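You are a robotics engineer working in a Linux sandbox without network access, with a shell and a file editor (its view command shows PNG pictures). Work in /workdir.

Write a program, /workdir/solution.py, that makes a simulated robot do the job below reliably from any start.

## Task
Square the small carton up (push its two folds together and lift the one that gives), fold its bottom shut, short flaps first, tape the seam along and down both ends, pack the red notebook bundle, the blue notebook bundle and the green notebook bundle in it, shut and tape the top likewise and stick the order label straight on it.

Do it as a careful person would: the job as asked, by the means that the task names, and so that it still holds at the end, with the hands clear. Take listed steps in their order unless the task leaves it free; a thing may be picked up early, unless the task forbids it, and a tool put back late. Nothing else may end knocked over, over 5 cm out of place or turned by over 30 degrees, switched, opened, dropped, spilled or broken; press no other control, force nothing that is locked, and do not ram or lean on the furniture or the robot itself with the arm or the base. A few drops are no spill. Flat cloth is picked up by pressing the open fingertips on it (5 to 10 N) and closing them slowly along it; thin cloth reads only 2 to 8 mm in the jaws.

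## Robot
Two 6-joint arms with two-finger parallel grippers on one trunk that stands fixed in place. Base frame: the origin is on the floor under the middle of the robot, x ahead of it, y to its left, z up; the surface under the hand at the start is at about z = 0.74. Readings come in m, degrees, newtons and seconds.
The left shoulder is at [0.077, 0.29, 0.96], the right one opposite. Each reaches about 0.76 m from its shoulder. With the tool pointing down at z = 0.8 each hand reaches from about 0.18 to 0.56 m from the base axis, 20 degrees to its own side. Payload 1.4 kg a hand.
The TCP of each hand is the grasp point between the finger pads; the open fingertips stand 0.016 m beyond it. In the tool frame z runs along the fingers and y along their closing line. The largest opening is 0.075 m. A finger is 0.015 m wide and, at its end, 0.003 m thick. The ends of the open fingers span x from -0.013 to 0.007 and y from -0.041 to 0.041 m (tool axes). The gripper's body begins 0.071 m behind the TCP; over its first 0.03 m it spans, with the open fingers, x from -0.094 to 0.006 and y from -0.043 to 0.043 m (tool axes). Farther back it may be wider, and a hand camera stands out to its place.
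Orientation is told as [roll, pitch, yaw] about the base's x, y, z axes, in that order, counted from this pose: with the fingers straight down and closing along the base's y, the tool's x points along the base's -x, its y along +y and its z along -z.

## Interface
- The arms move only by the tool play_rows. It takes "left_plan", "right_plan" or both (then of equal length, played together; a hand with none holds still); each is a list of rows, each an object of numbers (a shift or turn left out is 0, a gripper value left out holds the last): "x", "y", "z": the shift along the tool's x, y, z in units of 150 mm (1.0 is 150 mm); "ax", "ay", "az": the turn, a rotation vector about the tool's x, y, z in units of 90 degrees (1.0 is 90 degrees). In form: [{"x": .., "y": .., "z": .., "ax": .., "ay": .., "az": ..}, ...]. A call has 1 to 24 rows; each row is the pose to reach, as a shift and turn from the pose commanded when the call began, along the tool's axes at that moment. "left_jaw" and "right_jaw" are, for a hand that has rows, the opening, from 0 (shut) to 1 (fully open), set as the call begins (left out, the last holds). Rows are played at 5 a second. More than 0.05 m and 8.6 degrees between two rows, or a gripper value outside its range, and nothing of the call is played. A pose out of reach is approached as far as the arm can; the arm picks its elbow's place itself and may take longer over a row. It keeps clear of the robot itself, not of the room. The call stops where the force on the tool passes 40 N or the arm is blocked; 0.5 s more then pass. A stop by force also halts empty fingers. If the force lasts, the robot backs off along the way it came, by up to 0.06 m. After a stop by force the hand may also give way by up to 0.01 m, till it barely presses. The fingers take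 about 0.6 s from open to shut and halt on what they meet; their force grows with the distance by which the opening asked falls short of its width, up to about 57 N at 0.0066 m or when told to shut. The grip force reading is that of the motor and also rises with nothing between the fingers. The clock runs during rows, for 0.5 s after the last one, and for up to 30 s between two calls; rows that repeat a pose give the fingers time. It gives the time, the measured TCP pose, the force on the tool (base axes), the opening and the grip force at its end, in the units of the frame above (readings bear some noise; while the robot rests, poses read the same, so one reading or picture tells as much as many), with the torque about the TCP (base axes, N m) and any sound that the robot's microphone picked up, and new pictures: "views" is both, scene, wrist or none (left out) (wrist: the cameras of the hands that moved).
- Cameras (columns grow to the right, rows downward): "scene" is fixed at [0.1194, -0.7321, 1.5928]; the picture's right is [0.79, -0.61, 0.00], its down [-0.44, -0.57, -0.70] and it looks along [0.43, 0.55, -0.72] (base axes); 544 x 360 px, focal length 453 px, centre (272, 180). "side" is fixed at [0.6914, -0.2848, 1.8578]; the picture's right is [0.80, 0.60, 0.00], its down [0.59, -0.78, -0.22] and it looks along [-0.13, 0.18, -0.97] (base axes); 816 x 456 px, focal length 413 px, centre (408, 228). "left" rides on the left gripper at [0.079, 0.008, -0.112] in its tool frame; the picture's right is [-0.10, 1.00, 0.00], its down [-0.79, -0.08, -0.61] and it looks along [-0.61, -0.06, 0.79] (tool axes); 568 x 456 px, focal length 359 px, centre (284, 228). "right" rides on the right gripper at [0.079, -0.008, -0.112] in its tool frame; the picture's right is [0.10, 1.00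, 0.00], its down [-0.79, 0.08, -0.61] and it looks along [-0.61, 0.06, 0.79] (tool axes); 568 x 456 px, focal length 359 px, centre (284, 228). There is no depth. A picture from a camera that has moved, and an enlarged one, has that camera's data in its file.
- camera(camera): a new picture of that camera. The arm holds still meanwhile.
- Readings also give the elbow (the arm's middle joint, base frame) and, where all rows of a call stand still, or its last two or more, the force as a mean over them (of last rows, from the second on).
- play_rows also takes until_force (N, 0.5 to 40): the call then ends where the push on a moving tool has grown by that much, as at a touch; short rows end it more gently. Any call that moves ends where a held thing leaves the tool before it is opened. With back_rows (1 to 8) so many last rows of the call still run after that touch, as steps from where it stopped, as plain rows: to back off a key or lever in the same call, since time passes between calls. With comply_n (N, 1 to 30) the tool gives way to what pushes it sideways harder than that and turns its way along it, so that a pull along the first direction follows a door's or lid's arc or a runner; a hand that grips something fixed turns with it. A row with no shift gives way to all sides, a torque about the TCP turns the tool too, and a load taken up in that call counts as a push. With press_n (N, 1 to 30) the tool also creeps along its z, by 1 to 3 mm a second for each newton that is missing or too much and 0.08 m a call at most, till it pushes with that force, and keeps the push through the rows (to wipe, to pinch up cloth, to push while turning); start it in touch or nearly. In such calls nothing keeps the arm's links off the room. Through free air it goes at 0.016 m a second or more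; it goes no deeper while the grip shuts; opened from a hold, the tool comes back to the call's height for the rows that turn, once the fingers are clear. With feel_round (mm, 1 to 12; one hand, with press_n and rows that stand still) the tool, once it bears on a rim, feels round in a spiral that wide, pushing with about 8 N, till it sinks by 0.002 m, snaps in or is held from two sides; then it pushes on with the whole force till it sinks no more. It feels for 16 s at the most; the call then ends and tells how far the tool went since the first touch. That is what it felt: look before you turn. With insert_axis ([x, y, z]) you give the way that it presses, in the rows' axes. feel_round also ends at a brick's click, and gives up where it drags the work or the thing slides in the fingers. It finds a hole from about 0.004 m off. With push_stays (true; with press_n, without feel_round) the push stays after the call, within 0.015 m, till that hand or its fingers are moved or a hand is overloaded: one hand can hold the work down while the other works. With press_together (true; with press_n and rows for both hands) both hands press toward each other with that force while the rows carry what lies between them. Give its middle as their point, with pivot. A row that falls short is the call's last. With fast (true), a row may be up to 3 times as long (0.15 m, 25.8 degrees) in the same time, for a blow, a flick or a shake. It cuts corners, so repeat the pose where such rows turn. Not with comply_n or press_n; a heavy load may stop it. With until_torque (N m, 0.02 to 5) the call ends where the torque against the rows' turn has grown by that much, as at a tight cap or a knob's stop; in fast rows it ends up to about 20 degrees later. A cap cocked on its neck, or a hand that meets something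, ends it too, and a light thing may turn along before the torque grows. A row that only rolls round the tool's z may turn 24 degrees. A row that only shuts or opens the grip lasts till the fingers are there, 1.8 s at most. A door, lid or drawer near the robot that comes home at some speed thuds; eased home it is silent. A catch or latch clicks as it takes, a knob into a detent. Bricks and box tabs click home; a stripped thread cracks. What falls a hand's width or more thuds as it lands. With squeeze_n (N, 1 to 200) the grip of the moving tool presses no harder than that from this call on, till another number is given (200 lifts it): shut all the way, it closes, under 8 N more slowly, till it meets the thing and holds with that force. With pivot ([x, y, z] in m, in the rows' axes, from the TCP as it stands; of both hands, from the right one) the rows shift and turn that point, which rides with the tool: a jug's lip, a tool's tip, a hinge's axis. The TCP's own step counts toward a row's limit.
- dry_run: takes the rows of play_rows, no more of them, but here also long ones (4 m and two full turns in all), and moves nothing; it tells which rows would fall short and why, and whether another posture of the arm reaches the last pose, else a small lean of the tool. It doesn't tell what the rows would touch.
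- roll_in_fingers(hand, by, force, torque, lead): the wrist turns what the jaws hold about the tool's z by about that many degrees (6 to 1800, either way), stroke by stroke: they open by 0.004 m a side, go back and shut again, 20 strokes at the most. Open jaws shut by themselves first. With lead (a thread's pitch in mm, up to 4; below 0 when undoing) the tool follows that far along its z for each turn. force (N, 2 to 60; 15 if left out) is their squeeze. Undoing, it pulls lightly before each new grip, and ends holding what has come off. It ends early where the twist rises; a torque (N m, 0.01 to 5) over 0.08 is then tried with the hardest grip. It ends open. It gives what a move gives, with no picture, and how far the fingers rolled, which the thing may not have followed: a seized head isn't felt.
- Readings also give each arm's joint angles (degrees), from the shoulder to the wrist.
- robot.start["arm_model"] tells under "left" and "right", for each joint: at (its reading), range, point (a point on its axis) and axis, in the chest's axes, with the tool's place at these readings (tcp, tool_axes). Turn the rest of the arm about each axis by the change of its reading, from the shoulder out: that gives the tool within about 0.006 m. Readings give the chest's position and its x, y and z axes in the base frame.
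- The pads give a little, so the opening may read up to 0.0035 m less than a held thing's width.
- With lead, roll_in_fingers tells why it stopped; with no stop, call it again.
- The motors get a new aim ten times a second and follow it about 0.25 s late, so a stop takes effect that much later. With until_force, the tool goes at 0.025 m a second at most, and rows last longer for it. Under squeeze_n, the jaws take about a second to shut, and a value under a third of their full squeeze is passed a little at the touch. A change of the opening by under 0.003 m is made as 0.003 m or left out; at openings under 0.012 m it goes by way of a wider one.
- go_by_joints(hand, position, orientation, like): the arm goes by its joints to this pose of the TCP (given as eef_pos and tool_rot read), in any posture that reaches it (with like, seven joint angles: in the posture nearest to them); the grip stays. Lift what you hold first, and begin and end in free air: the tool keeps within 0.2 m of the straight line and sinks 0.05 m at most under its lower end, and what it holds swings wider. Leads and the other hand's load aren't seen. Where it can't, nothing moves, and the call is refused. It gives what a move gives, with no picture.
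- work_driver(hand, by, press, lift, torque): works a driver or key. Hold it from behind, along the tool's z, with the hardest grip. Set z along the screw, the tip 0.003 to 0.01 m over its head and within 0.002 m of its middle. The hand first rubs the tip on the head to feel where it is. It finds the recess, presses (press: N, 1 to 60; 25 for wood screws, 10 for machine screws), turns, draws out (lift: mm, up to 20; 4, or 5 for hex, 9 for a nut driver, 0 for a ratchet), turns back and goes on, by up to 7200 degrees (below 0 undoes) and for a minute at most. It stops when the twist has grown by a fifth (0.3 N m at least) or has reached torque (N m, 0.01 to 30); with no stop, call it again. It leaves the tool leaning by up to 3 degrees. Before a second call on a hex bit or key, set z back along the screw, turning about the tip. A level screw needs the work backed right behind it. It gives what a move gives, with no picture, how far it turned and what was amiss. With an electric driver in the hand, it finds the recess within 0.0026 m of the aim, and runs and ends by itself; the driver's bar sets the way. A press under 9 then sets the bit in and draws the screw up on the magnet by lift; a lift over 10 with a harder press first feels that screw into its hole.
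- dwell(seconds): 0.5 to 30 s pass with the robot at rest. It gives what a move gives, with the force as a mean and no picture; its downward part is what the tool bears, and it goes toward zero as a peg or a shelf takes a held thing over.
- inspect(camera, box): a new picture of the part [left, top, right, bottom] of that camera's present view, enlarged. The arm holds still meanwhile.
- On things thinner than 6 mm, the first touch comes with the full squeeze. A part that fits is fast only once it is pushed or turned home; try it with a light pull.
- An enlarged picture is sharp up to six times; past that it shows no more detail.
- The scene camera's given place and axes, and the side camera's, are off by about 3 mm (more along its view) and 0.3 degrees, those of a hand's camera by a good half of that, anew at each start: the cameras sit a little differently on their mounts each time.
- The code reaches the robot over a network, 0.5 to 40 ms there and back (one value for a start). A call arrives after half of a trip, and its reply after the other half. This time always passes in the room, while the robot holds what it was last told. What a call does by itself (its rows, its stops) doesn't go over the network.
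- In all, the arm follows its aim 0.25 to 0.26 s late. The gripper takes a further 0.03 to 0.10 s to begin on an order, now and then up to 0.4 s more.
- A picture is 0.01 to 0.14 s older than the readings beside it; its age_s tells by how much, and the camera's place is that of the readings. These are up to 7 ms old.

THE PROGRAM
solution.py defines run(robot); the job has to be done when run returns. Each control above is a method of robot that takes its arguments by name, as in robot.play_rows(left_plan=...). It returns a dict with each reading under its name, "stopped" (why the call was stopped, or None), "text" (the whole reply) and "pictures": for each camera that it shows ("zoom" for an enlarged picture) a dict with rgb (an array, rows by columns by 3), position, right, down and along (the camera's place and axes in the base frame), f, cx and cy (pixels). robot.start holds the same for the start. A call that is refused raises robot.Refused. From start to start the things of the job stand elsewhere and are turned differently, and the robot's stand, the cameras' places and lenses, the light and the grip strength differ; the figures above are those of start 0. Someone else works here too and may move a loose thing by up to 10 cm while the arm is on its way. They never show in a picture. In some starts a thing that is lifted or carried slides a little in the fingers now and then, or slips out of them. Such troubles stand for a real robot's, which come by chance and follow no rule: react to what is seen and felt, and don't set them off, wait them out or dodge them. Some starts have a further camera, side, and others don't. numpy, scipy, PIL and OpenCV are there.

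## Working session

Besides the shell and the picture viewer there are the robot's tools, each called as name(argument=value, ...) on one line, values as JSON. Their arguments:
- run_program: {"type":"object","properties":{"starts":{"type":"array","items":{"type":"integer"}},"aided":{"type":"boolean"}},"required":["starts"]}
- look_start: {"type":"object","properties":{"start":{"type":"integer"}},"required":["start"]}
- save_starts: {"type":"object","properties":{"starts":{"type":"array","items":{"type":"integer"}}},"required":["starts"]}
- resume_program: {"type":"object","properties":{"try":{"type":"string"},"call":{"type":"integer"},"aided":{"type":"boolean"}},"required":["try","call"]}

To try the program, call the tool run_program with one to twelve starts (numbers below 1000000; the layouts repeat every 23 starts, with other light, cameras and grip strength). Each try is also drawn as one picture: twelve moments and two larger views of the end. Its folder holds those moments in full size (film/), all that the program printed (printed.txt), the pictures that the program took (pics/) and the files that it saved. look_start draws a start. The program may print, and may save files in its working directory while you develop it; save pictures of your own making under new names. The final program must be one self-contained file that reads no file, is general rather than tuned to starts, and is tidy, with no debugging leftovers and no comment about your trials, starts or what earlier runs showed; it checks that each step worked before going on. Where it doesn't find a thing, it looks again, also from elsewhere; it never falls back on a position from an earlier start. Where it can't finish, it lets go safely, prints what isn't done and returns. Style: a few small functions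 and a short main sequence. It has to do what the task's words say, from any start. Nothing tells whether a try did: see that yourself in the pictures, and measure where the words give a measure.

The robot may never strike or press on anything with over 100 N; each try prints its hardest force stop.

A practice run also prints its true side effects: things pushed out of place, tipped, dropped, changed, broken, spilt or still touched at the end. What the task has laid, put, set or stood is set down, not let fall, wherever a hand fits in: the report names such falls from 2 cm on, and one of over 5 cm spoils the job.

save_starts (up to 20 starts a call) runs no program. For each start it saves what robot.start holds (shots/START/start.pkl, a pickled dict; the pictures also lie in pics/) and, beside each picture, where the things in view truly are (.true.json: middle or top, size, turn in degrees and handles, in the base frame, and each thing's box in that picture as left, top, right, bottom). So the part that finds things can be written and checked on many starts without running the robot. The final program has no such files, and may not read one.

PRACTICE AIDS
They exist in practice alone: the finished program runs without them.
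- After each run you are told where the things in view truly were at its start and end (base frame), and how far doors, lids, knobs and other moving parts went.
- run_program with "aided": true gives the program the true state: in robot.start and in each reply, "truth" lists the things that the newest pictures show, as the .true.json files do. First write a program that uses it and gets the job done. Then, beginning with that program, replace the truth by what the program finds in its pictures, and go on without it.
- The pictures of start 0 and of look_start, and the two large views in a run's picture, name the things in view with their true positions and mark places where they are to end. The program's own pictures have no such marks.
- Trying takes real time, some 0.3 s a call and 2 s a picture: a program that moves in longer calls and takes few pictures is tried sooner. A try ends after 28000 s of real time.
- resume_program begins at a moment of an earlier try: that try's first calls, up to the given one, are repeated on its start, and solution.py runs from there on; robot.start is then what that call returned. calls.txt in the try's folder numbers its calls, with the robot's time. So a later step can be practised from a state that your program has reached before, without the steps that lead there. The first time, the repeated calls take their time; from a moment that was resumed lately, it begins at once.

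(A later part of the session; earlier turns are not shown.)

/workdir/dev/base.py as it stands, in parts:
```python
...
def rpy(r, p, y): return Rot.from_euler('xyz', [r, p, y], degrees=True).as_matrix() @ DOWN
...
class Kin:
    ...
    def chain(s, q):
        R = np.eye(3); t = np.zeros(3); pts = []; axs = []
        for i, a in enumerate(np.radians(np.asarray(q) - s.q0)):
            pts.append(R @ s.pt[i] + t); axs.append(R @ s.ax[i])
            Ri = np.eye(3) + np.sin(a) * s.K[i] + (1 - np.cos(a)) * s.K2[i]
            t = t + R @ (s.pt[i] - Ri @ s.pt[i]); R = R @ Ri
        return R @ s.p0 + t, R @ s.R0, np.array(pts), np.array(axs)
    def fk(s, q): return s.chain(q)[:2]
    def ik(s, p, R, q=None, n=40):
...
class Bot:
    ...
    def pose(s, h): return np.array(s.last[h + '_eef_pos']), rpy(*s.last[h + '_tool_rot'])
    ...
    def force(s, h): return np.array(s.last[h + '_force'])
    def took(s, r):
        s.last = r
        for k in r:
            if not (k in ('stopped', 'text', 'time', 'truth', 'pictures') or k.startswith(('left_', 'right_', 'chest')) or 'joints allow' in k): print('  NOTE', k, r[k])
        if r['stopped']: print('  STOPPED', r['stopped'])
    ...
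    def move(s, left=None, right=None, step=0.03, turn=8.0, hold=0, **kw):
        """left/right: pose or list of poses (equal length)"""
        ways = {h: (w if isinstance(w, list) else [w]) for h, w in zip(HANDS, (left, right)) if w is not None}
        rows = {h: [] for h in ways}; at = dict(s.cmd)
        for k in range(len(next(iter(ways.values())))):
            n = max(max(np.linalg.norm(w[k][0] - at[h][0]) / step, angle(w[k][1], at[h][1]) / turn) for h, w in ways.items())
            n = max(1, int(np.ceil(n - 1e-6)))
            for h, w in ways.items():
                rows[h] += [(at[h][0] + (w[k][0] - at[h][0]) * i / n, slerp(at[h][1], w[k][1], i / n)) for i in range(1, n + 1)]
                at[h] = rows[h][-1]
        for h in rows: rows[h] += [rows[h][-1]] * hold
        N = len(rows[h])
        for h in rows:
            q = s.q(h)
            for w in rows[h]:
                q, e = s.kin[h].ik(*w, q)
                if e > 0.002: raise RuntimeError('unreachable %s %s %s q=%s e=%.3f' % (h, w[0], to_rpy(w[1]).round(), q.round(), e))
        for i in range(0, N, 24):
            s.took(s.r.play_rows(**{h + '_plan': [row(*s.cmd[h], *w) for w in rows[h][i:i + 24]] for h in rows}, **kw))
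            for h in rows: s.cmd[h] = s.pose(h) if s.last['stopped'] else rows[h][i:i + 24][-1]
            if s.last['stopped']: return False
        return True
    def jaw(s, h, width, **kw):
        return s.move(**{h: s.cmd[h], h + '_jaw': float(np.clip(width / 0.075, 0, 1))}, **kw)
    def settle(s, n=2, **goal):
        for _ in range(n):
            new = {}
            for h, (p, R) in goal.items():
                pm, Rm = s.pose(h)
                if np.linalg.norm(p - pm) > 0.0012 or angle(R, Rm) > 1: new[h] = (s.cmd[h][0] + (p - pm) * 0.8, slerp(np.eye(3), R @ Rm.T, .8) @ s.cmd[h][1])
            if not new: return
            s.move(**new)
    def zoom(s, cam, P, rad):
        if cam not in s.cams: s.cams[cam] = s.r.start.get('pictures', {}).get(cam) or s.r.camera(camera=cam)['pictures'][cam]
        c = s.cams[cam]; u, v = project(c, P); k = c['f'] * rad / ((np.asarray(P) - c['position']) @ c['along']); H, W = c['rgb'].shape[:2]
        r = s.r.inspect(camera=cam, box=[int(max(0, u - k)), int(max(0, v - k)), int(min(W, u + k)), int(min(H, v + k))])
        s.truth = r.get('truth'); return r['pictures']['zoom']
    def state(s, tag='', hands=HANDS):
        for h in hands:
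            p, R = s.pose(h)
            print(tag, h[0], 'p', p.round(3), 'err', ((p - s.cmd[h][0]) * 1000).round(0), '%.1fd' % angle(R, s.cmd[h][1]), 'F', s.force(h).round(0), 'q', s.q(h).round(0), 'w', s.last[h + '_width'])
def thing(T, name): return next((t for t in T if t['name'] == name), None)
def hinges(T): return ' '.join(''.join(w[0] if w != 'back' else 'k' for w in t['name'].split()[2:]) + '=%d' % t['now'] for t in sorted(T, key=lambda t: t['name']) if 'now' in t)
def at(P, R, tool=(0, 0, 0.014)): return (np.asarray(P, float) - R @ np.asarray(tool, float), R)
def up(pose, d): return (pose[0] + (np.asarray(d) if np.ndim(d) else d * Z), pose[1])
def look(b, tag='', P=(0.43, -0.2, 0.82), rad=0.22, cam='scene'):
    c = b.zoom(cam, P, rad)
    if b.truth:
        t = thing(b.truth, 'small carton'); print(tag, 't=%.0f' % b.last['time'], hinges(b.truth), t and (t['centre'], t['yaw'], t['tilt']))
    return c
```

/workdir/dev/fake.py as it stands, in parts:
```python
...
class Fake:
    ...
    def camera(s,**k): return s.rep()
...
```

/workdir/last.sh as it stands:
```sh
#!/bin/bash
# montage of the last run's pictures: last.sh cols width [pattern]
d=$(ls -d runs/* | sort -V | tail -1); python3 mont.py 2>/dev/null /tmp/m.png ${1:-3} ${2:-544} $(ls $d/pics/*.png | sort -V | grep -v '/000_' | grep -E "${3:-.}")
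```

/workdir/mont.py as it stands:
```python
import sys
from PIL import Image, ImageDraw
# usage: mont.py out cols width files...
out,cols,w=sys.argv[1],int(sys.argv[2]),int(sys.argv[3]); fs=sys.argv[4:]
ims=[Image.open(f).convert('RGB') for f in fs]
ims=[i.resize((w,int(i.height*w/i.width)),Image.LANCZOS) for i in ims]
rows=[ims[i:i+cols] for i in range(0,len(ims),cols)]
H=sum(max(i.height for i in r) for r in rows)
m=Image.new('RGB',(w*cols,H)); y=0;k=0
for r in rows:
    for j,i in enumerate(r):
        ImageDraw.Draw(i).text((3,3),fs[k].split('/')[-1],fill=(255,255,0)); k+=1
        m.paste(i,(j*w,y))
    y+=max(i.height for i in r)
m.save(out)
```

run_program(starts=[2], aided=true)

```text
start 2: the program ran to its end; ended at 22 s after 15 calls; force stops 0; side effects: order carton is still touched; picture: runs/010_start2/film.png
truly, at the start (base frame, m): small carton middle [0.435, -0.145, 0.742], turned -90.0 degrees; notebook bundle middle [0.307, 0.012, 0.786], turned 97.0 degrees; small carton inside top [0.385, -0.145, 0.823], turned -90.0 degrees; notebook bundle middle [0.405, 0.132, 0.786], turned -90.0 degrees; notebook bundle middle [0.492, 0.283, 0.786], turned 27.0 degrees; order label middle [0.59, 0.1, 0.815], turned -90.0 degrees; small carton left bottom flap middle [0.343, -0.115, 0.748], turned to 0.0 degrees (shut 90.0, open 0.0); small carton front bottom flap middle [0.339, -0.145, 0.742], turned to 0.0 degrees (shut 90.0, open 0.0); small carton left wall middle [0.435, -0.115, 0.748], turned to 2.0 degrees (shut 90.0, open 0.0); small carton back bottom flap middle [0.339, -0.305, 0.751], turned to 0.0 degrees (shut 90.0, open 0.0); small carton left top flap middle [0.527, -0.115, 0.748], turned to 0.0 degrees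 (shut 90.0, open 0.0); small carton right bottom flap middle [0.343, -0.335, 0.745], turned to -0.0 degrees (shut 90.0, open 0.0); small carton back wall middle [0.435, -0.305, 0.751], turned to 178.0 degrees (shut 90.0, open 0.0); small carton front top flap middle [0.531, -0.145, 0.742], turned to 0.0 degrees (shut 90.0, open 0.0); label feeder middle [0.616, 0.1, 0.777], turned -90.0 degrees; small carton right wall middle [0.435, -0.335, 0.745], turned to 2.0 degrees (shut 90.0, open 0.0)
truly, at the end (base frame, m): small carton middle [0.433, -0.13, 0.742], turned -90.0 degrees; notebook bundle middle [0.307, 0.012, 0.786], turned 97.0 degrees; small carton inside top [0.384, -0.13, 0.823], turned -90.0 degrees; notebook bundle middle [0.405, 0.132, 0.786], turned -90.0 degrees; notebook bundle middle [0.492, 0.283, 0.786], turned 27.0 degrees; order label middle [0.59, 0.1, 0.815], turned -90.0 degrees; small carton right wall middle [0.433, -0.32, 0.745], turned to 2.0 degrees (shut 90.0, open 0.0); small carton left wall middle [0.434, -0.1, 0.748], turned to 2.0 degrees (shut 90.0, open 0.0); small carton back wall middle [0.433, -0.29, 0.751], turned to 178.0 degrees (shut 90.0, open 0.0); small carton right bottom flap middle [0.341, -0.319, 0.745], turned to -0.0 degrees (shut 90.0, open 0.0); small carton left bottom flap middle [0.341, -0.099, 0.748], turned to 0.0 degrees (shut 90.0, open 0.0); small carton left top flap middle [0.526, -0.1, 0.748], turned to 0.0 degrees (shut 90.0, open 0.0); small carton right top flap middle [0.525, -0.32, 0.745], turned to -0.0 degrees (shut 90.0, open 0.0); small carton back bottom flap middle [0.337, -0.289, 0.751], turned to 0.0 degrees (shut 90.0, open 0.0); small carton back top flap middle [0.529, -0.29,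 0.751], turned to 0.0 degrees (shut 90.0, open 0.0); small carton front bottom flap middle [0.337, -0.129, 0.742], turned to 0.0 degrees (shut 90.0, open 0.0)
truly, parts that move: small carton left bottom flap turns from 90 (shut) to 0 (open) degrees: 0 at the start, 0 to 0 on the way, 0 at the end; small carton front bottom flap turns from 90 (shut) to 0 (open) degrees: 0 at the start, 0 to 0 on the way, 0 at the end; small carton left wall turns from 90 (shut) to 0 (open) degrees: 2 at the start, 2 to 2 on the way, 2 at the end; small carton back bottom flap turns from 90 (shut) to 0 (open) degrees: 0 at the start, 0 to 0 on the way, 0 at the end; small carton left top flap turns from 90 (shut) to 0 (open) degrees: 0 at the start, 0 to 0 on the way, 0 at the end; small carton right bottom flap turns from 90 (shut) to 0 (open) degrees: -0 at the start, -0 to -0 on the way, -0 at the end; small carton back wall turns from 90 (shut) to 0 (open) degrees: 178 at the start, 178 to 178 on the way, 178 at the end; small carton front top flap turns from 90 (shut) to 0 (open) degrees: 0 at the start, 0 to 0 on the way, 0 at the end
above l p [ 0.436 -0.015  0.777] err [ 1. -2.  6.] 0.8d F [-5.  2.  2.] q [26. 54. 84. 21. 55. 33.] w 0.0
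above r p [ 0.433 -0.446  0.772] err [ 2. -2.  5.] 1.0d F [-2.  2.  2.] q [-35.  56.  78.  56.  44. -50.] w 0.0
dz0.005 l p [ 0.434 -0.014  0.76 ] err [-1. -0.  4.] 0.5d F [-3.  1.  1.] q [26. 56. 84. 20. 55. 33.] w 0.0
dz0.005 r p [ 0.432 -0.446  0.759] err [ 2. -2.  7.] 0.8d F [-1.  1.  3.] q [-35.  58.  78.  54.  44. -50.] w 0.0
dz0 l p [ 0.434 -0.013  0.754] err [-1. -0.  3.] 0.5d F [-2.  1.  1.] q [26. 57. 84. 19. 55. 33.] w 0.0
dz0 r p [ 0.432 -0.446  0.759] err [ 2. -2. 12.] 0.8d F [-2.  1.  4.] q [-35.  58.  78.  54.  44. -50.] w 0.0
dz-0.005 l p [ 0.433 -0.014  0.75 ] err [-2. -0.  4.] 0.5d F [-3.  1.  2.] q [26. 57. 84. 18. 55. 33.] w 0.0
dz-0.005 r p [ 0.433 -0.446  0.758] err [ 2. -2. 16.] 0.4d F [-2.  1.  6.] q [-36.  58.  78.  54.  44. -50.] w 0.0
dz-0.01 l p [ 0.434 -0.014  0.75 ] err [-2. -1.  9.] 0.2d F [-5.  2.  3.] q [26. 57. 84. 18. 55. 33.] w 0.0
dz-0.01 r p [ 0.433 -0.446  0.758] err [ 2. -1. 21.] 0.7d F [-4.  2.  8.] q [-36.  58.  78.  54.  43. -50.] w 0.0
push l p [ 0.434 -0.014  0.75 ] err [-2. -1. -1.] 0.2d F [-1.  1.  0.] q [26. 57. 84. 18. 55. 33.] w 0.0
push r p [ 0.438 -0.424  0.758] err [  7. -25.  11.] 4.1d F [ 1. -8.  5.] q [-33.  52.  90.  41.  44. -43.] w 0.0
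push t=13 kbf=0 ktf=0 kw=178 lbf=0 ltf=0 lw=2 rbf=0 rtf=0 rw=2 ([0.435, -0.144, 0.742], -90.0, 0)
20 l p [ 0.434 -0.013  0.75 ] err [-1.  0. -0.] 0.3d F [-1.  0.  1.] q [26. 57. 84. 18. 55. 33.] w 0.0
20 r p [ 0.43  -0.384  0.792] err [-1. -5. -6.] 0.7d F [ 4. -3. -2.] q [-28.  45.  94.  44.  43. -40.] w 0.0
20 t=16 kbf=0 ktf=0 kw=178 fbf=0 lbf=0 ltf=0 lw=2 rbf=0 rtf=0 rw=2 ([0.433, -0.13, 0.742], -90.0, 0)
95 l p [ 0.434 -0.013  0.75 ] err [-1.  0. -0.] 0.3d F [-1. -1.  1.] q [26. 57. 84. 18. 55. 33.] w 0.0
95 r p [ 0.431 -0.242  0.884] err [ 0. -1. -2.] 0.6d F [ 6. -4. -1.] q [ -8.  22. 110.  31.  44. -11.] w 0.0
95 t=19 kbf=0 ktf=0 kw=178 fbf=0 ftf=0 lbf=0 ltf=0 lw=2 rbf=0 rw=2 ([0.433, -0.13, 0.742], -90.0, 0)
30 t=22 kbf=0 ktf=0 kw=178 fbf=0 lbf=0 ltf=0 lw=2 rbf=0 rtf=0 rw=2 ([0.433, -0.13, 0.742], -90.0, 0)
```

```bash
cd /workdir; ./last.sh 3 450
```

```text
(no output)
```

View /tmp/m.png

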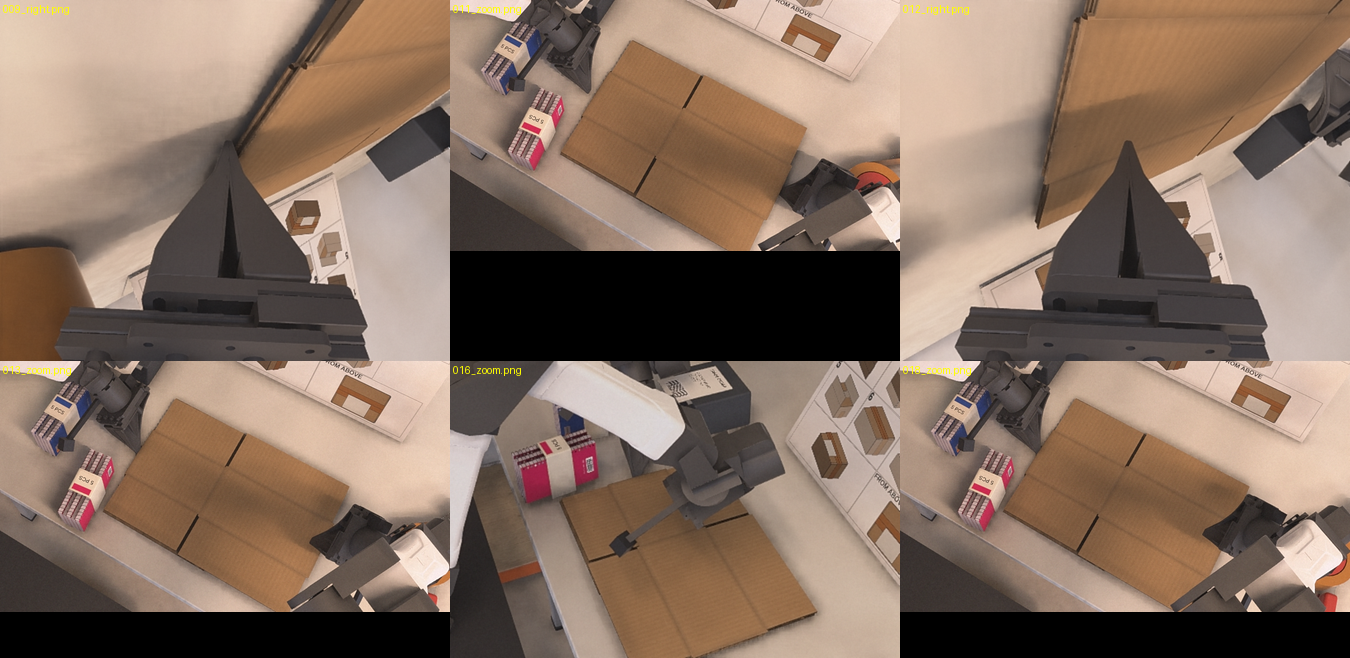

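```bash
cd /workdir; cat dev/base.py - > solution.py <<'E'
def run(robot):
    b=Bot(robot)
    RL=rpy(-40,0,0); RR=rpy(42,-25,0)
    L=at([0.435,-0.027,0.74],RL); R=at([0.435,-0.435,0.74],RR)
    b.move(left=up(L,0.12),right=up(R,0.07),left_jaw=0,right_jaw=0)
    b.move(left=up(L,0.02),right=up(R,0.02))
    b.move(left=up(L,-0.012),right=up(R,-0.008),step=0.01)
    z0=b.pose('right')[0][2]-R[0][2]+0.74+0.002
    b.move(right=[at([0.435,-0.435,z0],RR),at([0.435,-0.38,z0],RR)],step=0.005,views='wrist'); b.state('push'); look(b,'push',cam='side')
    hy=-0.255+0.012
    def arc(a,r): return at([0.435,hy-r*np.cos(np.radians(a)),z0+r*np.sin(np.radians(a))],RR)
    b.move(right=[arc(a,r) for a,r in ((5,0.135),(10,0.133),(15,0.13),(20,0.13))],step=0.006,views='wrist'); b.state('20'); look(b,'20',cam='side')
    b.move(right=[arc(a,0.13) for a in range(25,96,5)]); b.state('95'); look(b,'95')
    b.move(right=[arc(a,0.13) for a in range(90,29,-5)]); look(b,'30',cam='side')
E
python3 dev/fake.py
```

```text
fake ok
```

run_program(starts=[2], aided=true)

```text
start 2: the program ran to its end; ended at 19 s after 11 calls; force stops 0; side effects: order label is still touched; order carton is still touched; order carton right is still touched; picture: runs/011_start2/film.png
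truly, at the start (base frame, m): small carton middle [0.435, -0.145, 0.742], turned -90.0 degrees; notebook bundle middle [0.307, 0.012, 0.786], turned 97.0 degrees; small carton inside top [0.385, -0.145, 0.823], turned -90.0 degrees; notebook bundle middle [0.405, 0.132, 0.786], turned -90.0 degrees; notebook bundle middle [0.492, 0.283, 0.786], turned 27.0 degrees; order label middle [0.59, 0.1, 0.815], turned -90.0 degrees; small carton left bottom flap middle [0.343, -0.115, 0.748], turned to 0.0 degrees (shut 90.0, open 0.0); small carton front bottom flap middle [0.339, -0.145, 0.742], turned to 0.0 degrees (shut 90.0, open 0.0); small carton left wall middle [0.435, -0.115, 0.748], turned to 2.0 degrees (shut 90.0, open 0.0); small carton back bottom flap middle [0.339, -0.305, 0.751], turned to 0.0 degrees (shut 90.0, open 0.0); small carton left top flap middle [0.527, -0.115, 0.748], turned to 0.0 degrees (shut 90.0, open 0.0); small carton right bottom flap middle [0.343, -0.335, 0.745], turned to -0.0 degrees (shut 90.0, open 0.0); small carton back wall middle [0.435, -0.305, 0.751], turned to 178.0 degrees (shut 90.0, open 0.0); small carton front top flap middle [0.531, -0.145, 0.742], turned to 0.0 degrees (shut 90.0, open 0.0); label feeder middle [0.616, 0.1, 0.777], turned -90.0 degrees; small carton right wall middle [0.435, -0.335, 0.745], turned to 2.0 degrees (shut 90.0, open 0.0)
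truly, at the end (base frame, m): small carton middle [0.441, -0.119, 0.762], turned -89.0 degrees; notebook bundle middle [0.307, 0.012, 0.786], turned 97.0 degrees; small carton inside top [0.391, -0.104, 0.842], turned -89.0 degrees; notebook bundle middle [0.405, 0.132, 0.786], turned -90.0 degrees; notebook bundle middle [0.492, 0.283, 0.786], turned 27.0 degrees; order label middle [0.59, 0.1, 0.815], turned -90.0 degrees; small carton right wall middle [0.444, -0.305, 0.799], turned to 2.0 degrees (shut 90.0, open 0.0); small carton left wall middle [0.44, -0.088, 0.763], turned to 2.0 degrees (shut 90.0, open 0.0); small carton back wall middle [0.443, -0.274, 0.8], turned to 178.0 degrees (shut 90.0, open 0.0); small carton right bottom flap middle [0.352, -0.306, 0.799], turned to -0.0 degrees (shut 90.0, open 0.0); small carton left top flap middle [0.532, -0.086, 0.763], turned to 0.0 degrees (shut 90.0, open 0.0); small carton left bottom flap middle [0.348, -0.089, 0.763], turned to 0.0 degrees (shut 90.0, open 0.0); small carton right top flap middle [0.536, -0.303, 0.799], turned to -0.0 degrees (shut 90.0, open 0.0); small carton back bottom flap middle [0.347, -0.276, 0.8], turned to 0.0 degrees (shut 90.0, open 0.0); small carton front top flap middle [0.537, -0.117, 0.762], turned to 0.0 degrees (shut 90.0, open 0.0); small carton front bottom flap middle [0.344, -0.12, 0.762], turned to 0.0 degrees (shut 90.0, open 0.0)
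truly, parts that move: small carton left bottom flap turns from 90 (shut) to 0 (open) degrees: 0 at the start, 0 to 0 on the way, 0 at the end; small carton front bottom flap turns from 90 (shut) to 0 (open) degrees: 0 at the start, 0 to 0 on the way, 0 at the end; small carton left wall turns from 90 (shut) to 0 (open) degrees: 2 at the start, 2 to 2 on the way, 2 at the end; small carton back bottom flap turns from 90 (shut) to 0 (open) degrees: 0 at the start, 0 to 0 on the way, 0 at the end; small carton left top flap turns from 90 (shut) to 0 (open) degrees: 0 at the start, 0 to 0 on the way, 0 at the end; small carton right bottom flap turns from 90 (shut) to 0 (open) degrees: -0 at the start, -0 to -0 on the way, -0 at the end; small carton back wall turns from 90 (shut) to 0 (open) degrees: 178 at the start, 178 to 178 on the way, 178 at the end; small carton front top flap turns from 90 (shut) to 0 (open) degrees: 0 at the start, 0 to 0 on the way, 0 at the end
push l p [ 0.437 -0.019  0.75 ] err [ 2. -1. 11.] 0.6d F [-2.  3.  3.] q [27. 58. 84. 17. 55. 33.] w 0.0
push r p [ 0.436 -0.415  0.759] err [  5. -26.  -1.] 4.3d F [  2. -10.   0.] q [-31.  50.  92.  39.  45. -42.] w 0.0
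push t=10 kbf=0 kw=178 ftf=0 lbf=0 ltf=0 lw=2 rbf=0 rtf=0 rw=2 ([0.434, -0.136, 0.742], -89.0, 0)
20 l p [ 0.438 -0.017  0.75 ] err [ 3.  1. 11.] 0.4d F [-3.  2.  5.] q [26. 58. 84. 18. 55. 33.] w 0.0
20 r p [ 0.444 -0.408  0.796] err [ 13. -33.  -9.] 7.3d F [ 2. -8. -2.] q [-30.  43.  94.  40.  46. -40.] w 0.0
20 t=12 kbf=0 kw=178 fbf=0 ftf=0 lbf=0 ltf=0 lw=2 rbf=0 rtf=0 rw=2 ([0.438, -0.132, 0.753], -88.0, 6)
95 l p [ 0.439 -0.006  0.75 ] err [ 4. 12. 11.] 1.8d F [-0.  7.  6.] q [25. 58. 84. 19. 54. 33.] w 0.0
95 r p [ 0.509 -0.336  0.921] err [ 78. -95.  31.] 28.0d F [  5. -21.   9.] q [-15.  19. 105.  18.  58. -16.] w 0.0
95 t=16 kbf=0 kw=178 fbf=0 ftf=0 lbf=0 ltf=0 lw=2 rbf=0 rtf=0 rw=2 ([0.463, -0.106, 0.793], -76.0, 28)
30 t=19 kbf=0 kw=178 fbf=0 ftf=0 lbf=0 ltf=0 lw=2 rbf=0 rtf=0 rw=2 ([0.441, -0.119, 0.762], -89.0, 11)
```

```bash
cd /workdir; ./last.sh 3 450
```

```text
(no output)
```

View /tmp/m.png

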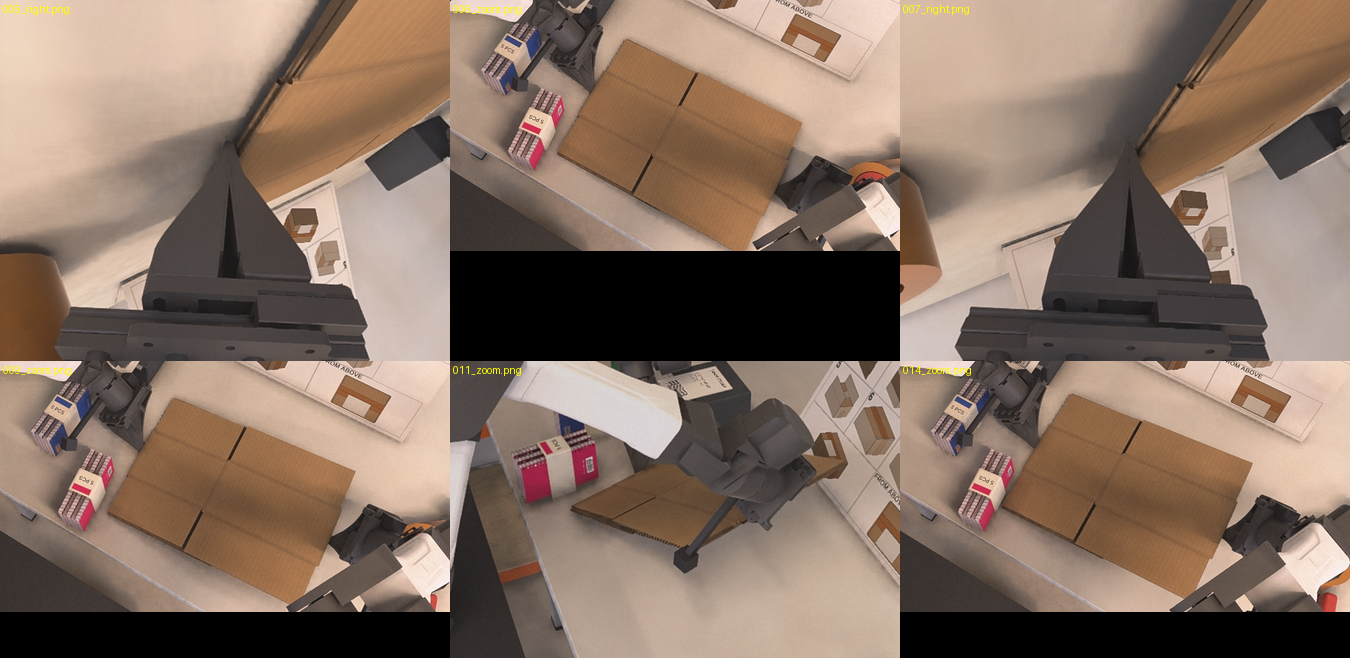

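```bash
cd /workdir
python3 - <<'E'
s=open('dev/base.py').read()
s=s.replace("""            if s.last['stopped']: return False
""","""            if s.last['stopped']: return False
            for h in rows: s.log.append((h, s.cmd[h], s.pose(h), s.q(h), s.force(h), s.last[h + '_wrist_torque']))
""")
open('dev/base.py','w').write(s)
E
cat dev/base.py - > solution.py <<'E'
def run(robot):
    b=Bot(robot); rng=np.random.default_rng(0)
    for RR in (rpy(10,-25,0),rpy(0,-10,-90)):
        R=at([0.33,-0.48,0.74],RR)
        b.move(right=up(R,0.1),right_jaw=0)
        for d in ([0,0,-0.03],[0.01,0.02,-0.04],[0.0,-0.03,-0.045],[0.02,0,-0.045],[-0.03,0,-0.045],[0,0,0.05]): b.move(right=up(R,d),hold=3,step=0.01)
    for i in range(14): b.move(right=(np.array([0.33,-0.4,0.9])+rng.uniform(-.04,.04,3),rpy(*rng.uniform(-15,15,3)+[0,-15,0])),hold=3)
    D=[];T=[]
    for h,c,p,q,F,M in b.log:
        k=b.kin[h]; qm=k.ik(*p,q)[0]; qc=k.ik(*c,q)[0]; pc,Rc,pts,axs=k.chain(qm)
        D.append(np.radians(qc-qm)); T.append(-(np.cross(axs,pc-pts)@F+axs@np.array(M)))
    D=np.array(D);T=np.array(T)
    for j in range(6): a=np.polyfit(D[:,j],T[:,j],1); print(j,a,np.std(T[:,j]-np.polyval(a,D[:,j])).round(2),np.degrees(D[-14:,j]).round(1))
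    print('fk-q',qm-q)
E
python3 dev/fake.py 2>&1 | tail -1
```

```text
 ** On entry to DLASCL parameter number  4 had an illegal value
```

run_program(starts=[2])

```text
start 2: the program ran to its end; ended at 60 s after 28 calls; force stops 7, the hardest at 49 N; side effects: none; picture: runs/012_start2/film.png
truly, at the start (base frame, m): small carton middle [0.435, -0.145, 0.742], turned -90.0 degrees; notebook bundle middle [0.307, 0.012, 0.786], turned 97.0 degrees; small carton inside top [0.385, -0.145, 0.823], turned -90.0 degrees; notebook bundle middle [0.405, 0.132, 0.786], turned -90.0 degrees; notebook bundle middle [0.492, 0.283, 0.786], turned 27.0 degrees; order label middle [0.59, 0.1, 0.815], turned -90.0 degrees; small carton left bottom flap middle [0.343, -0.115, 0.748], turned to 0.0 degrees (shut 90.0, open 0.0); small carton front bottom flap middle [0.339, -0.145, 0.742], turned to 0.0 degrees (shut 90.0, open 0.0); small carton left wall middle [0.435, -0.115, 0.748], turned to 2.0 degrees (shut 90.0, open 0.0); small carton back bottom flap middle [0.339, -0.305, 0.751], turned to 0.0 degrees (shut 90.0, open 0.0); small carton left top flap middle [0.527, -0.115, 0.748], turned to 0.0 degrees (shut 90.0, open 0.0); small carton right bottom flap middle [0.343, -0.335, 0.745], turned to -0.0 degrees (shut 90.0, open 0.0); small carton back wall middle [0.435, -0.305, 0.751], turned to 178.0 degrees (shut 90.0, open 0.0); small carton front top flap middle [0.531, -0.145, 0.742], turned to 0.0 degrees (shut 90.0, open 0.0); label feeder middle [0.616, 0.1, 0.777], turned -90.0 degrees; small carton right wall middle [0.435, -0.335, 0.745], turned to 2.0 degrees (shut 90.0, open 0.0)
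truly, at the end (base frame, m): small carton middle [0.435, -0.145, 0.742], turned -90.0 degrees; notebook bundle middle [0.307, 0.012, 0.786], turned 97.0 degrees; small carton inside top [0.385, -0.145, 0.823], turned -90.0 degrees; notebook bundle middle [0.405, 0.132, 0.786], turned -90.0 degrees; notebook bundle middle [0.492, 0.283, 0.786], turned 27.0 degrees; order label middle [0.59, 0.1, 0.815], turned -90.0 degrees; small carton right bottom flap middle [0.343, -0.335, 0.745], turned to -0.0 degrees (shut 90.0, open 0.0); small carton back bottom flap middle [0.339, -0.305, 0.751], turned to 0.0 degrees (shut 90.0, open 0.0); small carton right wall middle [0.435, -0.335, 0.745], turned to 2.0 degrees (shut 90.0, open 0.0); small carton back wall middle [0.435, -0.305, 0.751], turned to 178.0 degrees (shut 90.0, open 0.0); small carton right top flap middle [0.527, -0.335, 0.745], turned to -0.0 degrees (shut 90.0, open 0.0); red tape gun middle [0.469, -0.566, 0.769], turned 10.0 degrees; small carton back top flap middle [0.531, -0.305, 0.751], turned to 0.0 degrees (shut 90.0, open 0.0); small carton front bottom flap middle [0.339, -0.145, 0.742], turned to 0.0 degrees (shut 90.0, open 0.0); small carton left bottom flap middle [0.343, -0.115, 0.748], turned to 0.0 degrees (shut 90.0, open 0.0); small carton left wall middle [0.435, -0.115, 0.748], turned to 2.0 degrees (shut 90.0, open 0.0)
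truly, parts that move: small carton left bottom flap turns from 90 (shut) to 0 (open) degrees: 0 at the start, 0 to 0 on the way, 0 at the end; small carton front bottom flap turns from 90 (shut) to 0 (open) degrees: 0 at the start, 0 to 0 on the way, 0 at the end; small carton left wall turns from 90 (shut) to 0 (open) degrees: 2 at the start, 2 to 2 on the way, 2 at the end; small carton back bottom flap turns from 90 (shut) to 0 (open) degrees: 0 at the start, 0 to 0 on the way, 0 at the end; small carton left top flap turns from 90 (shut) to 0 (open) degrees: 0 at the start, 0 to 0 on the way, 0 at the end; small carton right bottom flap turns from 90 (shut) to 0 (open) degrees: -0 at the start, -0 to -0 on the way, -0 at the end; small carton back wall turns from 90 (shut) to 0 (open) degrees: 178 at the start, 178 to 178 on the way, 178 at the end; small carton front top flap turns from 90 (shut) to 0 (open) degrees: 0 at the start, 0 to 0 on the way, 0 at the end
at 49 N
  NOTE stops so far 4, the hardest at 49 N
  NOTE stops so far 4, the hardest at 49 N
  NOTE stops so far 5, the hardest at 49 N
  NOTE stopped in row 4 (right hand) the force on the tool passed its limit at 40 N (the readings are from after the stop); the commanded pose is now the measured one
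  STOPPED stopped in row 4 (right hand): the force on the tool passed its limit at 40 N (the readings are from after the stop); the commanded pose is now the measured one
  NOTE stops so far 6, the hardest at 49 N
  NOTE stopped in row 8 (right hand) the force on the tool passed its limit at 40 N (the readings are from after the stop); the commanded pose is now the measured one
  STOPPED stopped in row 8 (right hand): the force on the tool passed its limit at 40 N (the readings are from after the stop); the commanded pose is now the measured one
  NOTE stops so far 7, the hardest at 49 N
  NOTE stopped in row 8 (right hand) the force on the tool passed its limit at 46 N (the readings are from after the stop); the commanded pose is now the measured one
  STOPPED stopped in row 8 (right hand): the force on the tool passed its limit at 46 N (the readings are from after the stop); the commanded pose is now the measured one
  NOTE stops so far 7, the hardest at 49 N
  NOTE stops so far 7, the hardest at 49 N
  NOTE stops so far 7, the hardest at 49 N
  NOTE stops so far 7, the hardest at 49 N
  NOTE stops so far 7, the hardest at 49 N
  NOTE stops so far 7, the hardest at 49 N
  NOTE stops so far 7, the hardest at 49 N
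  NOTE stops so far 7, the hardest at 49 N
  NOTE stops so far 7, the hardest at 49 N
  NOTE stops so far 7, the hardest at 49 N
  NOTE stops so far 7, the hardest at 49 N
  NOTE stops so far 7, the hardest at 49 N
  NOTE stops so far 7, the hardest at 49 N
  NOTE stops so far 7, the hardest at 49 N
  NOTE stops so far 7, the hardest at 49 N
0 [39.5811  0.2089] 0.26 [ 0.1 -0.6 -0.   0.1 -0.7  0.1  0.1 -0.7  0.1 -0.7  0.1  0.1 -0.7 -0.5]
1 [64.5758  0.7488] 1.19 [-1.5 -0.4 -0.5 -2.   0.1 -1.4 -1.6 -0.2 -0.4 -0.9 -0.5 -1.6 -0.5 -0.4]
2 [63.4266  0.2881] 0.71 [-0.1 -1.2 -0.7  0.6 -1.4  0.1 -0.9 -0.1 -1.2 -0.4  0.  -0.4 -1.2 -1.2]
3 [12.0428 -0.478 ] 0.77 [1.  1.3 0.6 0.  1.4 0.1 0.8 0.3 1.2 0.6 0.2 1.6 1.4 1.2]
4 [6.9159 0.0942] 0.21 [-0.6 -0.9 -0.2 -0.7 -1.  -0.1 -0.  -1.3  0.  -1.2 -0.4  0.  -0.9 -0.9]
5 [9.3619 0.0431] 0.1 [-0.9  0.2 -0.7 -0.3 -1.2  0.1  0.1 -0.6  0.2 -0.7 -0.5 -0.  -0.9 -0.5]
fk-q [-0.0106  0.0223 -0.0137  0.0962  0.0698  0.0385]
```

```bash
cd /workdir; python3 - <<'E'
s=open('dev/base.py').read()
s=s.replace("or 'joints allow' in k)","or 'joints allow' in k or 'stops so far' in k or 'stopped in' in k)")
s=s.replace("""    def zoom(""","""    def loaded(s, h, pose, F, tool=(0, 0, 0.014)):
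        k = s.kin[h]; q = k.ik(*pose, s.q(h))[0]; p, R, pts, axs = k.chain(q)
        return k.fk(q + np.degrees(np.cross(axs, p + R @ np.asarray(tool) - pts) @ np.asarray(F, float) / np.array([50, 70, 70, 12, 9, 9])))
    def zoom(""")
open('dev/base.py','w').write(s)
E
cat dev/base.py - > solution.py <<'E'
def run(robot):
    b=Bot(robot)
    RL=rpy(-40,0,0); RR=rpy(45,-25,0)
    L=at([0.435,-0.029,0.74],RL); R=at([0.435,-0.435,0.74],RR)
    b.move(left=up(L,0.12),right=up(R,0.07),left_jaw=0,right_jaw=0)
    b.move(left=up(L,0.02),right=up(R,0.02))
    b.move(left=up(L,-0.012),right=up(R,-0.008),step=0.01)
    z0=b.pose('right')[0][2]-R[0][2]+0.74; Lm=b.pose('left'); Lc=b.cmd['left']
    look(b,cam='side')
    for dz in (0.002,0.004,0.006):
        g=at([0.435,-0.428,z0+dz],RR); b.move(right=g,step=0.01); b.settle(3,right=g); off=b.cmd['right'][0]-g[0]
        b.move(right=up(b.cmd['right'],[0,0.026,0]),step=0.005); Rm=b.pose('right'); print('dz',Rm[0][2]-g[0][2]+dz,Rm[0])
        for F in (8,16,24,32):
            b.move(left=b.loaded('left',Lm,[0,-F,-3]),right=b.loaded('right',Rm,[0,F,0.5]),step=0.006,turn=3); b.state('F%d'%F); print(hinges(b.last['truth']))
            if thing(b.last['truth'],'small carton left wall')['now']>3: break
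        else:
            robot.camera(camera='right'); robot.camera(camera='left'); b.move(left=Lc,right=Rm,step=0.01); continue
        look(b); break
E
python3 dev/fake.py 2>&1 | tail -1
```

```text
fake ok
```

run_program(starts=[2], aided=true)

```text
start 2: the program ran to its end; ended at 55 s after 39 calls; force stops 1, the hardest at 40 N; side effects: order carton is still touched; order carton right is still touched; picture: runs/013_start2/film.png
truly, at the start (base frame, m): small carton middle [0.435, -0.145, 0.742], turned -90.0 degrees; notebook bundle middle [0.307, 0.012, 0.786], turned 97.0 degrees; small carton inside top [0.385, -0.145, 0.823], turned -90.0 degrees; notebook bundle middle [0.405, 0.132, 0.786], turned -90.0 degrees; notebook bundle middle [0.492, 0.283, 0.786], turned 27.0 degrees; order label middle [0.59, 0.1, 0.815], turned -90.0 degrees; small carton left bottom flap middle [0.343, -0.115, 0.748], turned to 0.0 degrees (shut 90.0, open 0.0); small carton front bottom flap middle [0.339, -0.145, 0.742], turned to 0.0 degrees (shut 90.0, open 0.0); small carton left wall middle [0.435, -0.115, 0.748], turned to 2.0 degrees (shut 90.0, open 0.0); small carton back bottom flap middle [0.339, -0.305, 0.751], turned to 0.0 degrees (shut 90.0, open 0.0); small carton left top flap middle [0.527, -0.115, 0.748], turned to 0.0 degrees (shut 90.0, open 0.0); small carton right bottom flap middle [0.343, -0.335, 0.745], turned to -0.0 degrees (shut 90.0, open 0.0); small carton back wall middle [0.435, -0.305, 0.751], turned to 178.0 degrees (shut 90.0, open 0.0); small carton front top flap middle [0.531, -0.145, 0.742], turned to 0.0 degrees (shut 90.0, open 0.0); label feeder middle [0.616, 0.1, 0.777], turned -90.0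 degrees; small carton right wall middle [0.435, -0.335, 0.745], turned to 2.0 degrees (shut 90.0, open 0.0)
truly, at the end (base frame, m): small carton middle [0.433, -0.144, 0.745], turned -83.0 degrees; notebook bundle middle [0.257, 0.02, 0.786], turned 82.0 degrees; small carton inside top [0.384, -0.148, 0.826], turned -83.0 degrees; notebook bundle middle [0.405, 0.132, 0.786], turned -90.0 degrees; notebook bundle middle [0.492, 0.283, 0.786], turned 27.0 degrees; order label middle [0.59, 0.1, 0.815], turned -90.0 degrees; small carton left wall middle [0.43, -0.114, 0.75], turned to 2.0 degrees (shut 90.0, open 0.0); small carton right wall middle [0.455, -0.333, 0.752], turned to 2.0 degrees (shut 90.0, open 0.0); small carton right bottom flap middle [0.363, -0.343, 0.752], turned to 0.0 degrees (shut 90.0, open 0.0); small carton left top flap middle [0.522, -0.103, 0.75], turned to 0.2 degrees (shut 90.0, open 0.0); small carton back wall middle [0.452, -0.303, 0.758], turned to 178.0 degrees (shut 90.0, open 0.0); small carton back bottom flap middle [0.356, -0.314, 0.758], turned to -0.0 degrees (shut 90.0, open 0.0); small carton left bottom flap middle [0.338, -0.125, 0.751], turned to -0.0 degrees (shut 90.0, open 0.0); red tape gun middle [0.47, -0.566, 0.769], turned 10.0 degrees; small carton front top flap middle [0.529, -0.133, 0.745], turned to 0.0 degrees (shut 90.0, open 0.0); small carton front bottom flap middle [0.338, -0.155, 0.745], turned to 0.2 degrees (shut 90.0, open 0.0)
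truly, parts that move: small carton left bottom flap turns from 90 (shut) to 0 (open) degrees: 0 at the start, 0 to 0 on the way, -0 at the end; small carton front bottom flap turns from 90 (shut) to 0 (open) degrees: 0 at the start, 0 to 0.2 on the way, 0.2 at the end; small carton left wall turns from 90 (shut) to 0 (open) degrees: 2 at the start, 2 to 2.9 on the way, 2 at the end; small carton back bottom flap turns from 90 (shut) to 0 (open) degrees: 0 at the start, 0 to 0 on the way, -0 at the end; small carton left top flap turns from 90 (shut) to 0 (open) degrees: 0 at the start, 0 to 0.3 on the way, 0.2 at the end; small carton right bottom flap turns from 90 (shut) to 0 (open) degrees: -0 at the start, -0 to -0 on the way, 0 at the end; small carton back wall turns from 90 (shut) to 0 (open) degrees: 178 at the start, 177.1 to 178 on the way, 178 at the end; small carton front top flap turns from 90 (shut) to 0 (open) degrees: 0 at the start, 0 to 0 on the way, 0 at the end
.442 -0.026  0.751] err [21. 29. -5.] 4.9d F [ 0. 11.  2.] q [27. 58. 84. 14. 55. 35.] w 0.0
F8 r p [ 0.429 -0.418  0.762] err [  3. -41.  -9.] 8.4d F [  2. -11.  -2.] q [-34.  56.  83.  53.  41. -49.] w 0.0
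ktf=0 kw=178 ftf=0 lbf=0 ltf=0 lw=2 rbf=0 rtf=0 rw=2
F16 l p [ 0.438 -0.028  0.752] err [ 33.  64. -28.] 12.1d F [-2. 20.  3.] q [28. 58. 84. 14. 55. 34.] w 0.0
F16 r p [ 0.428 -0.415  0.762] err [ 11. -79. -22.] 17.0d F [ -1. -19.   0.] q [-33.  57.  83.  53.  40. -49.] w 0.0
ktf=0 kw=177 ftf=0 lbf=0 ltf=0 lw=2 rbf=0 rtf=0 rw=2
F24 l p [ 0.431 -0.032  0.754] err [ 46.  95. -53.] 20.1d F [ 2. 29.  3.] q [28. 58. 84. 16. 55. 34.] w 0.0
F24 r p [ 0.434 -0.412  0.763] err [  24. -112.  -36.] 27.2d F [  1. -29.  -0.] q [-32.  56.  83.  52.  40. -50.] w 0.0
ktf=0 kw=177 ftf=0 lbf=0 ltf=0 lw=2 rbf=0 rtf=0 rw=2
  STOPPED stopped in row 8 (right hand): the force on the tool passed its limit at 40 N (the readings are from after the stop); the commanded pose is now the measured one
F32 l p [ 0.413 -0.03   0.751] err [0. 0. 0.] 0.0d F [-1.  4.  2.] q [29. 57. 84. 21. 56. 33.] w 0.0
F32 r p [ 0.448 -0.423  0.759] err [0. 0. 0.] 0.0d F [ 4. -6.  0.] q [-31.  56.  82.  49.  43. -52.] w 0.0
ktf=0 kw=178 ftf=0 lbf=0 ltf=0 lw=2 rbf=0 rtf=0 rw=2
dz -5.204170427930421e-18 [ 0.434  -0.4269  0.7595]
F8 l p [ 0.438 -0.028  0.751] err [17. 26. -5.] 4.1d F [-0. 12.  3.] q [27. 58. 84. 14. 53. 35.] w 0.0
F8 r p [ 0.436 -0.424  0.76 ] err [  8. -44. -11.] 9.4d F [  2. -14.  -1.] q [-34.  56.  83.  50.  41. -49.] w 0.0
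kbf=0 kw=178 fbf=0 ftf=0 lbf=0 ltf=0 lw=2 rbf=0 rw=2
F16 l p [ 0.436 -0.032  0.752] err [ 31.  61. -28.] 11.3d F [ 4. 20.  2.] q [28. 58. 84. 14. 53. 35.] w 0.0
F16 r p [ 0.441 -0.421  0.76 ] err [ 21. -83. -23.] 19.5d F [  0. -21.   0.] q [-33.  56.  83.  50.  40. -50.] w 0.0
kbf=0 kw=178 fbf=0 ftf=0 lbf=0 ltf=0 lw=2 rbf=0 rw=2
F24 l p [ 0.427 -0.037  0.753] err [ 42.  90. -53.] 19.3d F [ 2. 29.  2.] q [29. 58. 84. 16. 53. 35.] w 0.0
F24 r p [ 0.452 -0.42   0.761] err [  40. -119.  -37.] 31.5d F [  1. -29.  -1.] q [-32.  56.  82.  48.  40. -51.] w 0.0
kbf=0 kw=177 fbf=0 ftf=0 lbf=0 ltf=0 lw=2 rbf=0 rw=2
  STOPPED stopped in row 8 (right hand): the arm was blocked; the commanded pose is now the measured one
F32 l p [ 0.356 -0.044  0.752] err [0. 0. 0.] 0.0d F [-1.  4. -0.] q [33. 58. 85. 28. 50. 35.] w 0.0
F32 r p [ 0.488 -0.421  0.763] err [0. 0. 0.] 0.0d F [ 4. -5. -2.] q [-30.  56.  80.  42.  39. -55.] w 0.0
kbf=0 kw=178 ftf=0 lbf=0 ltf=0 lw=2 rbf=0 rtf=0 rw=2
```

```bash
cd /workdir; grep "^dz" runs/013_start2/printed.txt; cat dev/base.py - > solution.py <<'E'
def run(robot):
    b=Bot(robot)
    RL=rpy(-40,0,0); RR=rpy(45,-25,0)
    L=at([0.435,-0.029,0.74],RL); R=at([0.435,-0.435,0.74],RR)
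    b.move(left=up(L,0.12),right=up(R,0.07),left_jaw=0,right_jaw=0)
    b.move(left=up(L,0.02),right=up(R,0.02))
    b.move(left=up(L,-0.012),right=up(R,-0.008),step=0.01)
    z0=b.pose('right')[0][2]-R[0][2]+0.74; Lm=b.pose('left'); Lc=b.cmd['left']
    look(b,cam='side')
    dz=0.004
    g=at([0.435,-0.428,z0+dz],RR); b.move(right=g,step=0.01); b.settle(3,right=g)
    b.move(right=up(b.cmd['right'],[0,0.026,0]),step=0.005); Rm=b.pose('right'); print('dz',Rm[0][2]-g[0][2]+dz,Rm[0])
    for F,l in ((5,0),(5,0.025),(8,0.025),(12,0.025),(16,0.025),(20,0.025)):
        b.move(left=b.loaded('left',Lm,[0,-F,-3]),right=b.loaded('right',up(Rm,l),[0,F,0.5]),step=0.006,turn=3); b.state('F%d'%F,['right']); print(hinges(b.last['truth']))
        if thing(b.last['truth'],'small carton left wall')['now']>5: break
    else: return
    look(b)
    hy=-0.255+0.008
    def arc(a,r): return at([0.435,hy-r*np.cos(np.radians(a)),z0+r*np.sin(np.radians(a))],RR)
    b.move(left=[Lc]*3,right=[arc(a,0.14) for a in (30,35,40)],step=0.01); look(b,'40')
    b.move(right=[arc(a,0.14) for a in range(45,96,5)]); b.state('95'); look(b,'95')
    b.move(right=[arc(a,0.14) for a in range(90,29,-5)]); look(b,'30',cam='side')
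E
python3 dev/fake.py 2>&1 | tail -1
```

```text
dz 0.002600000000000045 [ 0.4341 -0.4211  0.7621]
dz -9.999999999999246e-05 [ 0.4314 -0.4224  0.7594]
dz -5.204170427930421e-18 [ 0.434  -0.4269  0.7595]
fake ok
```

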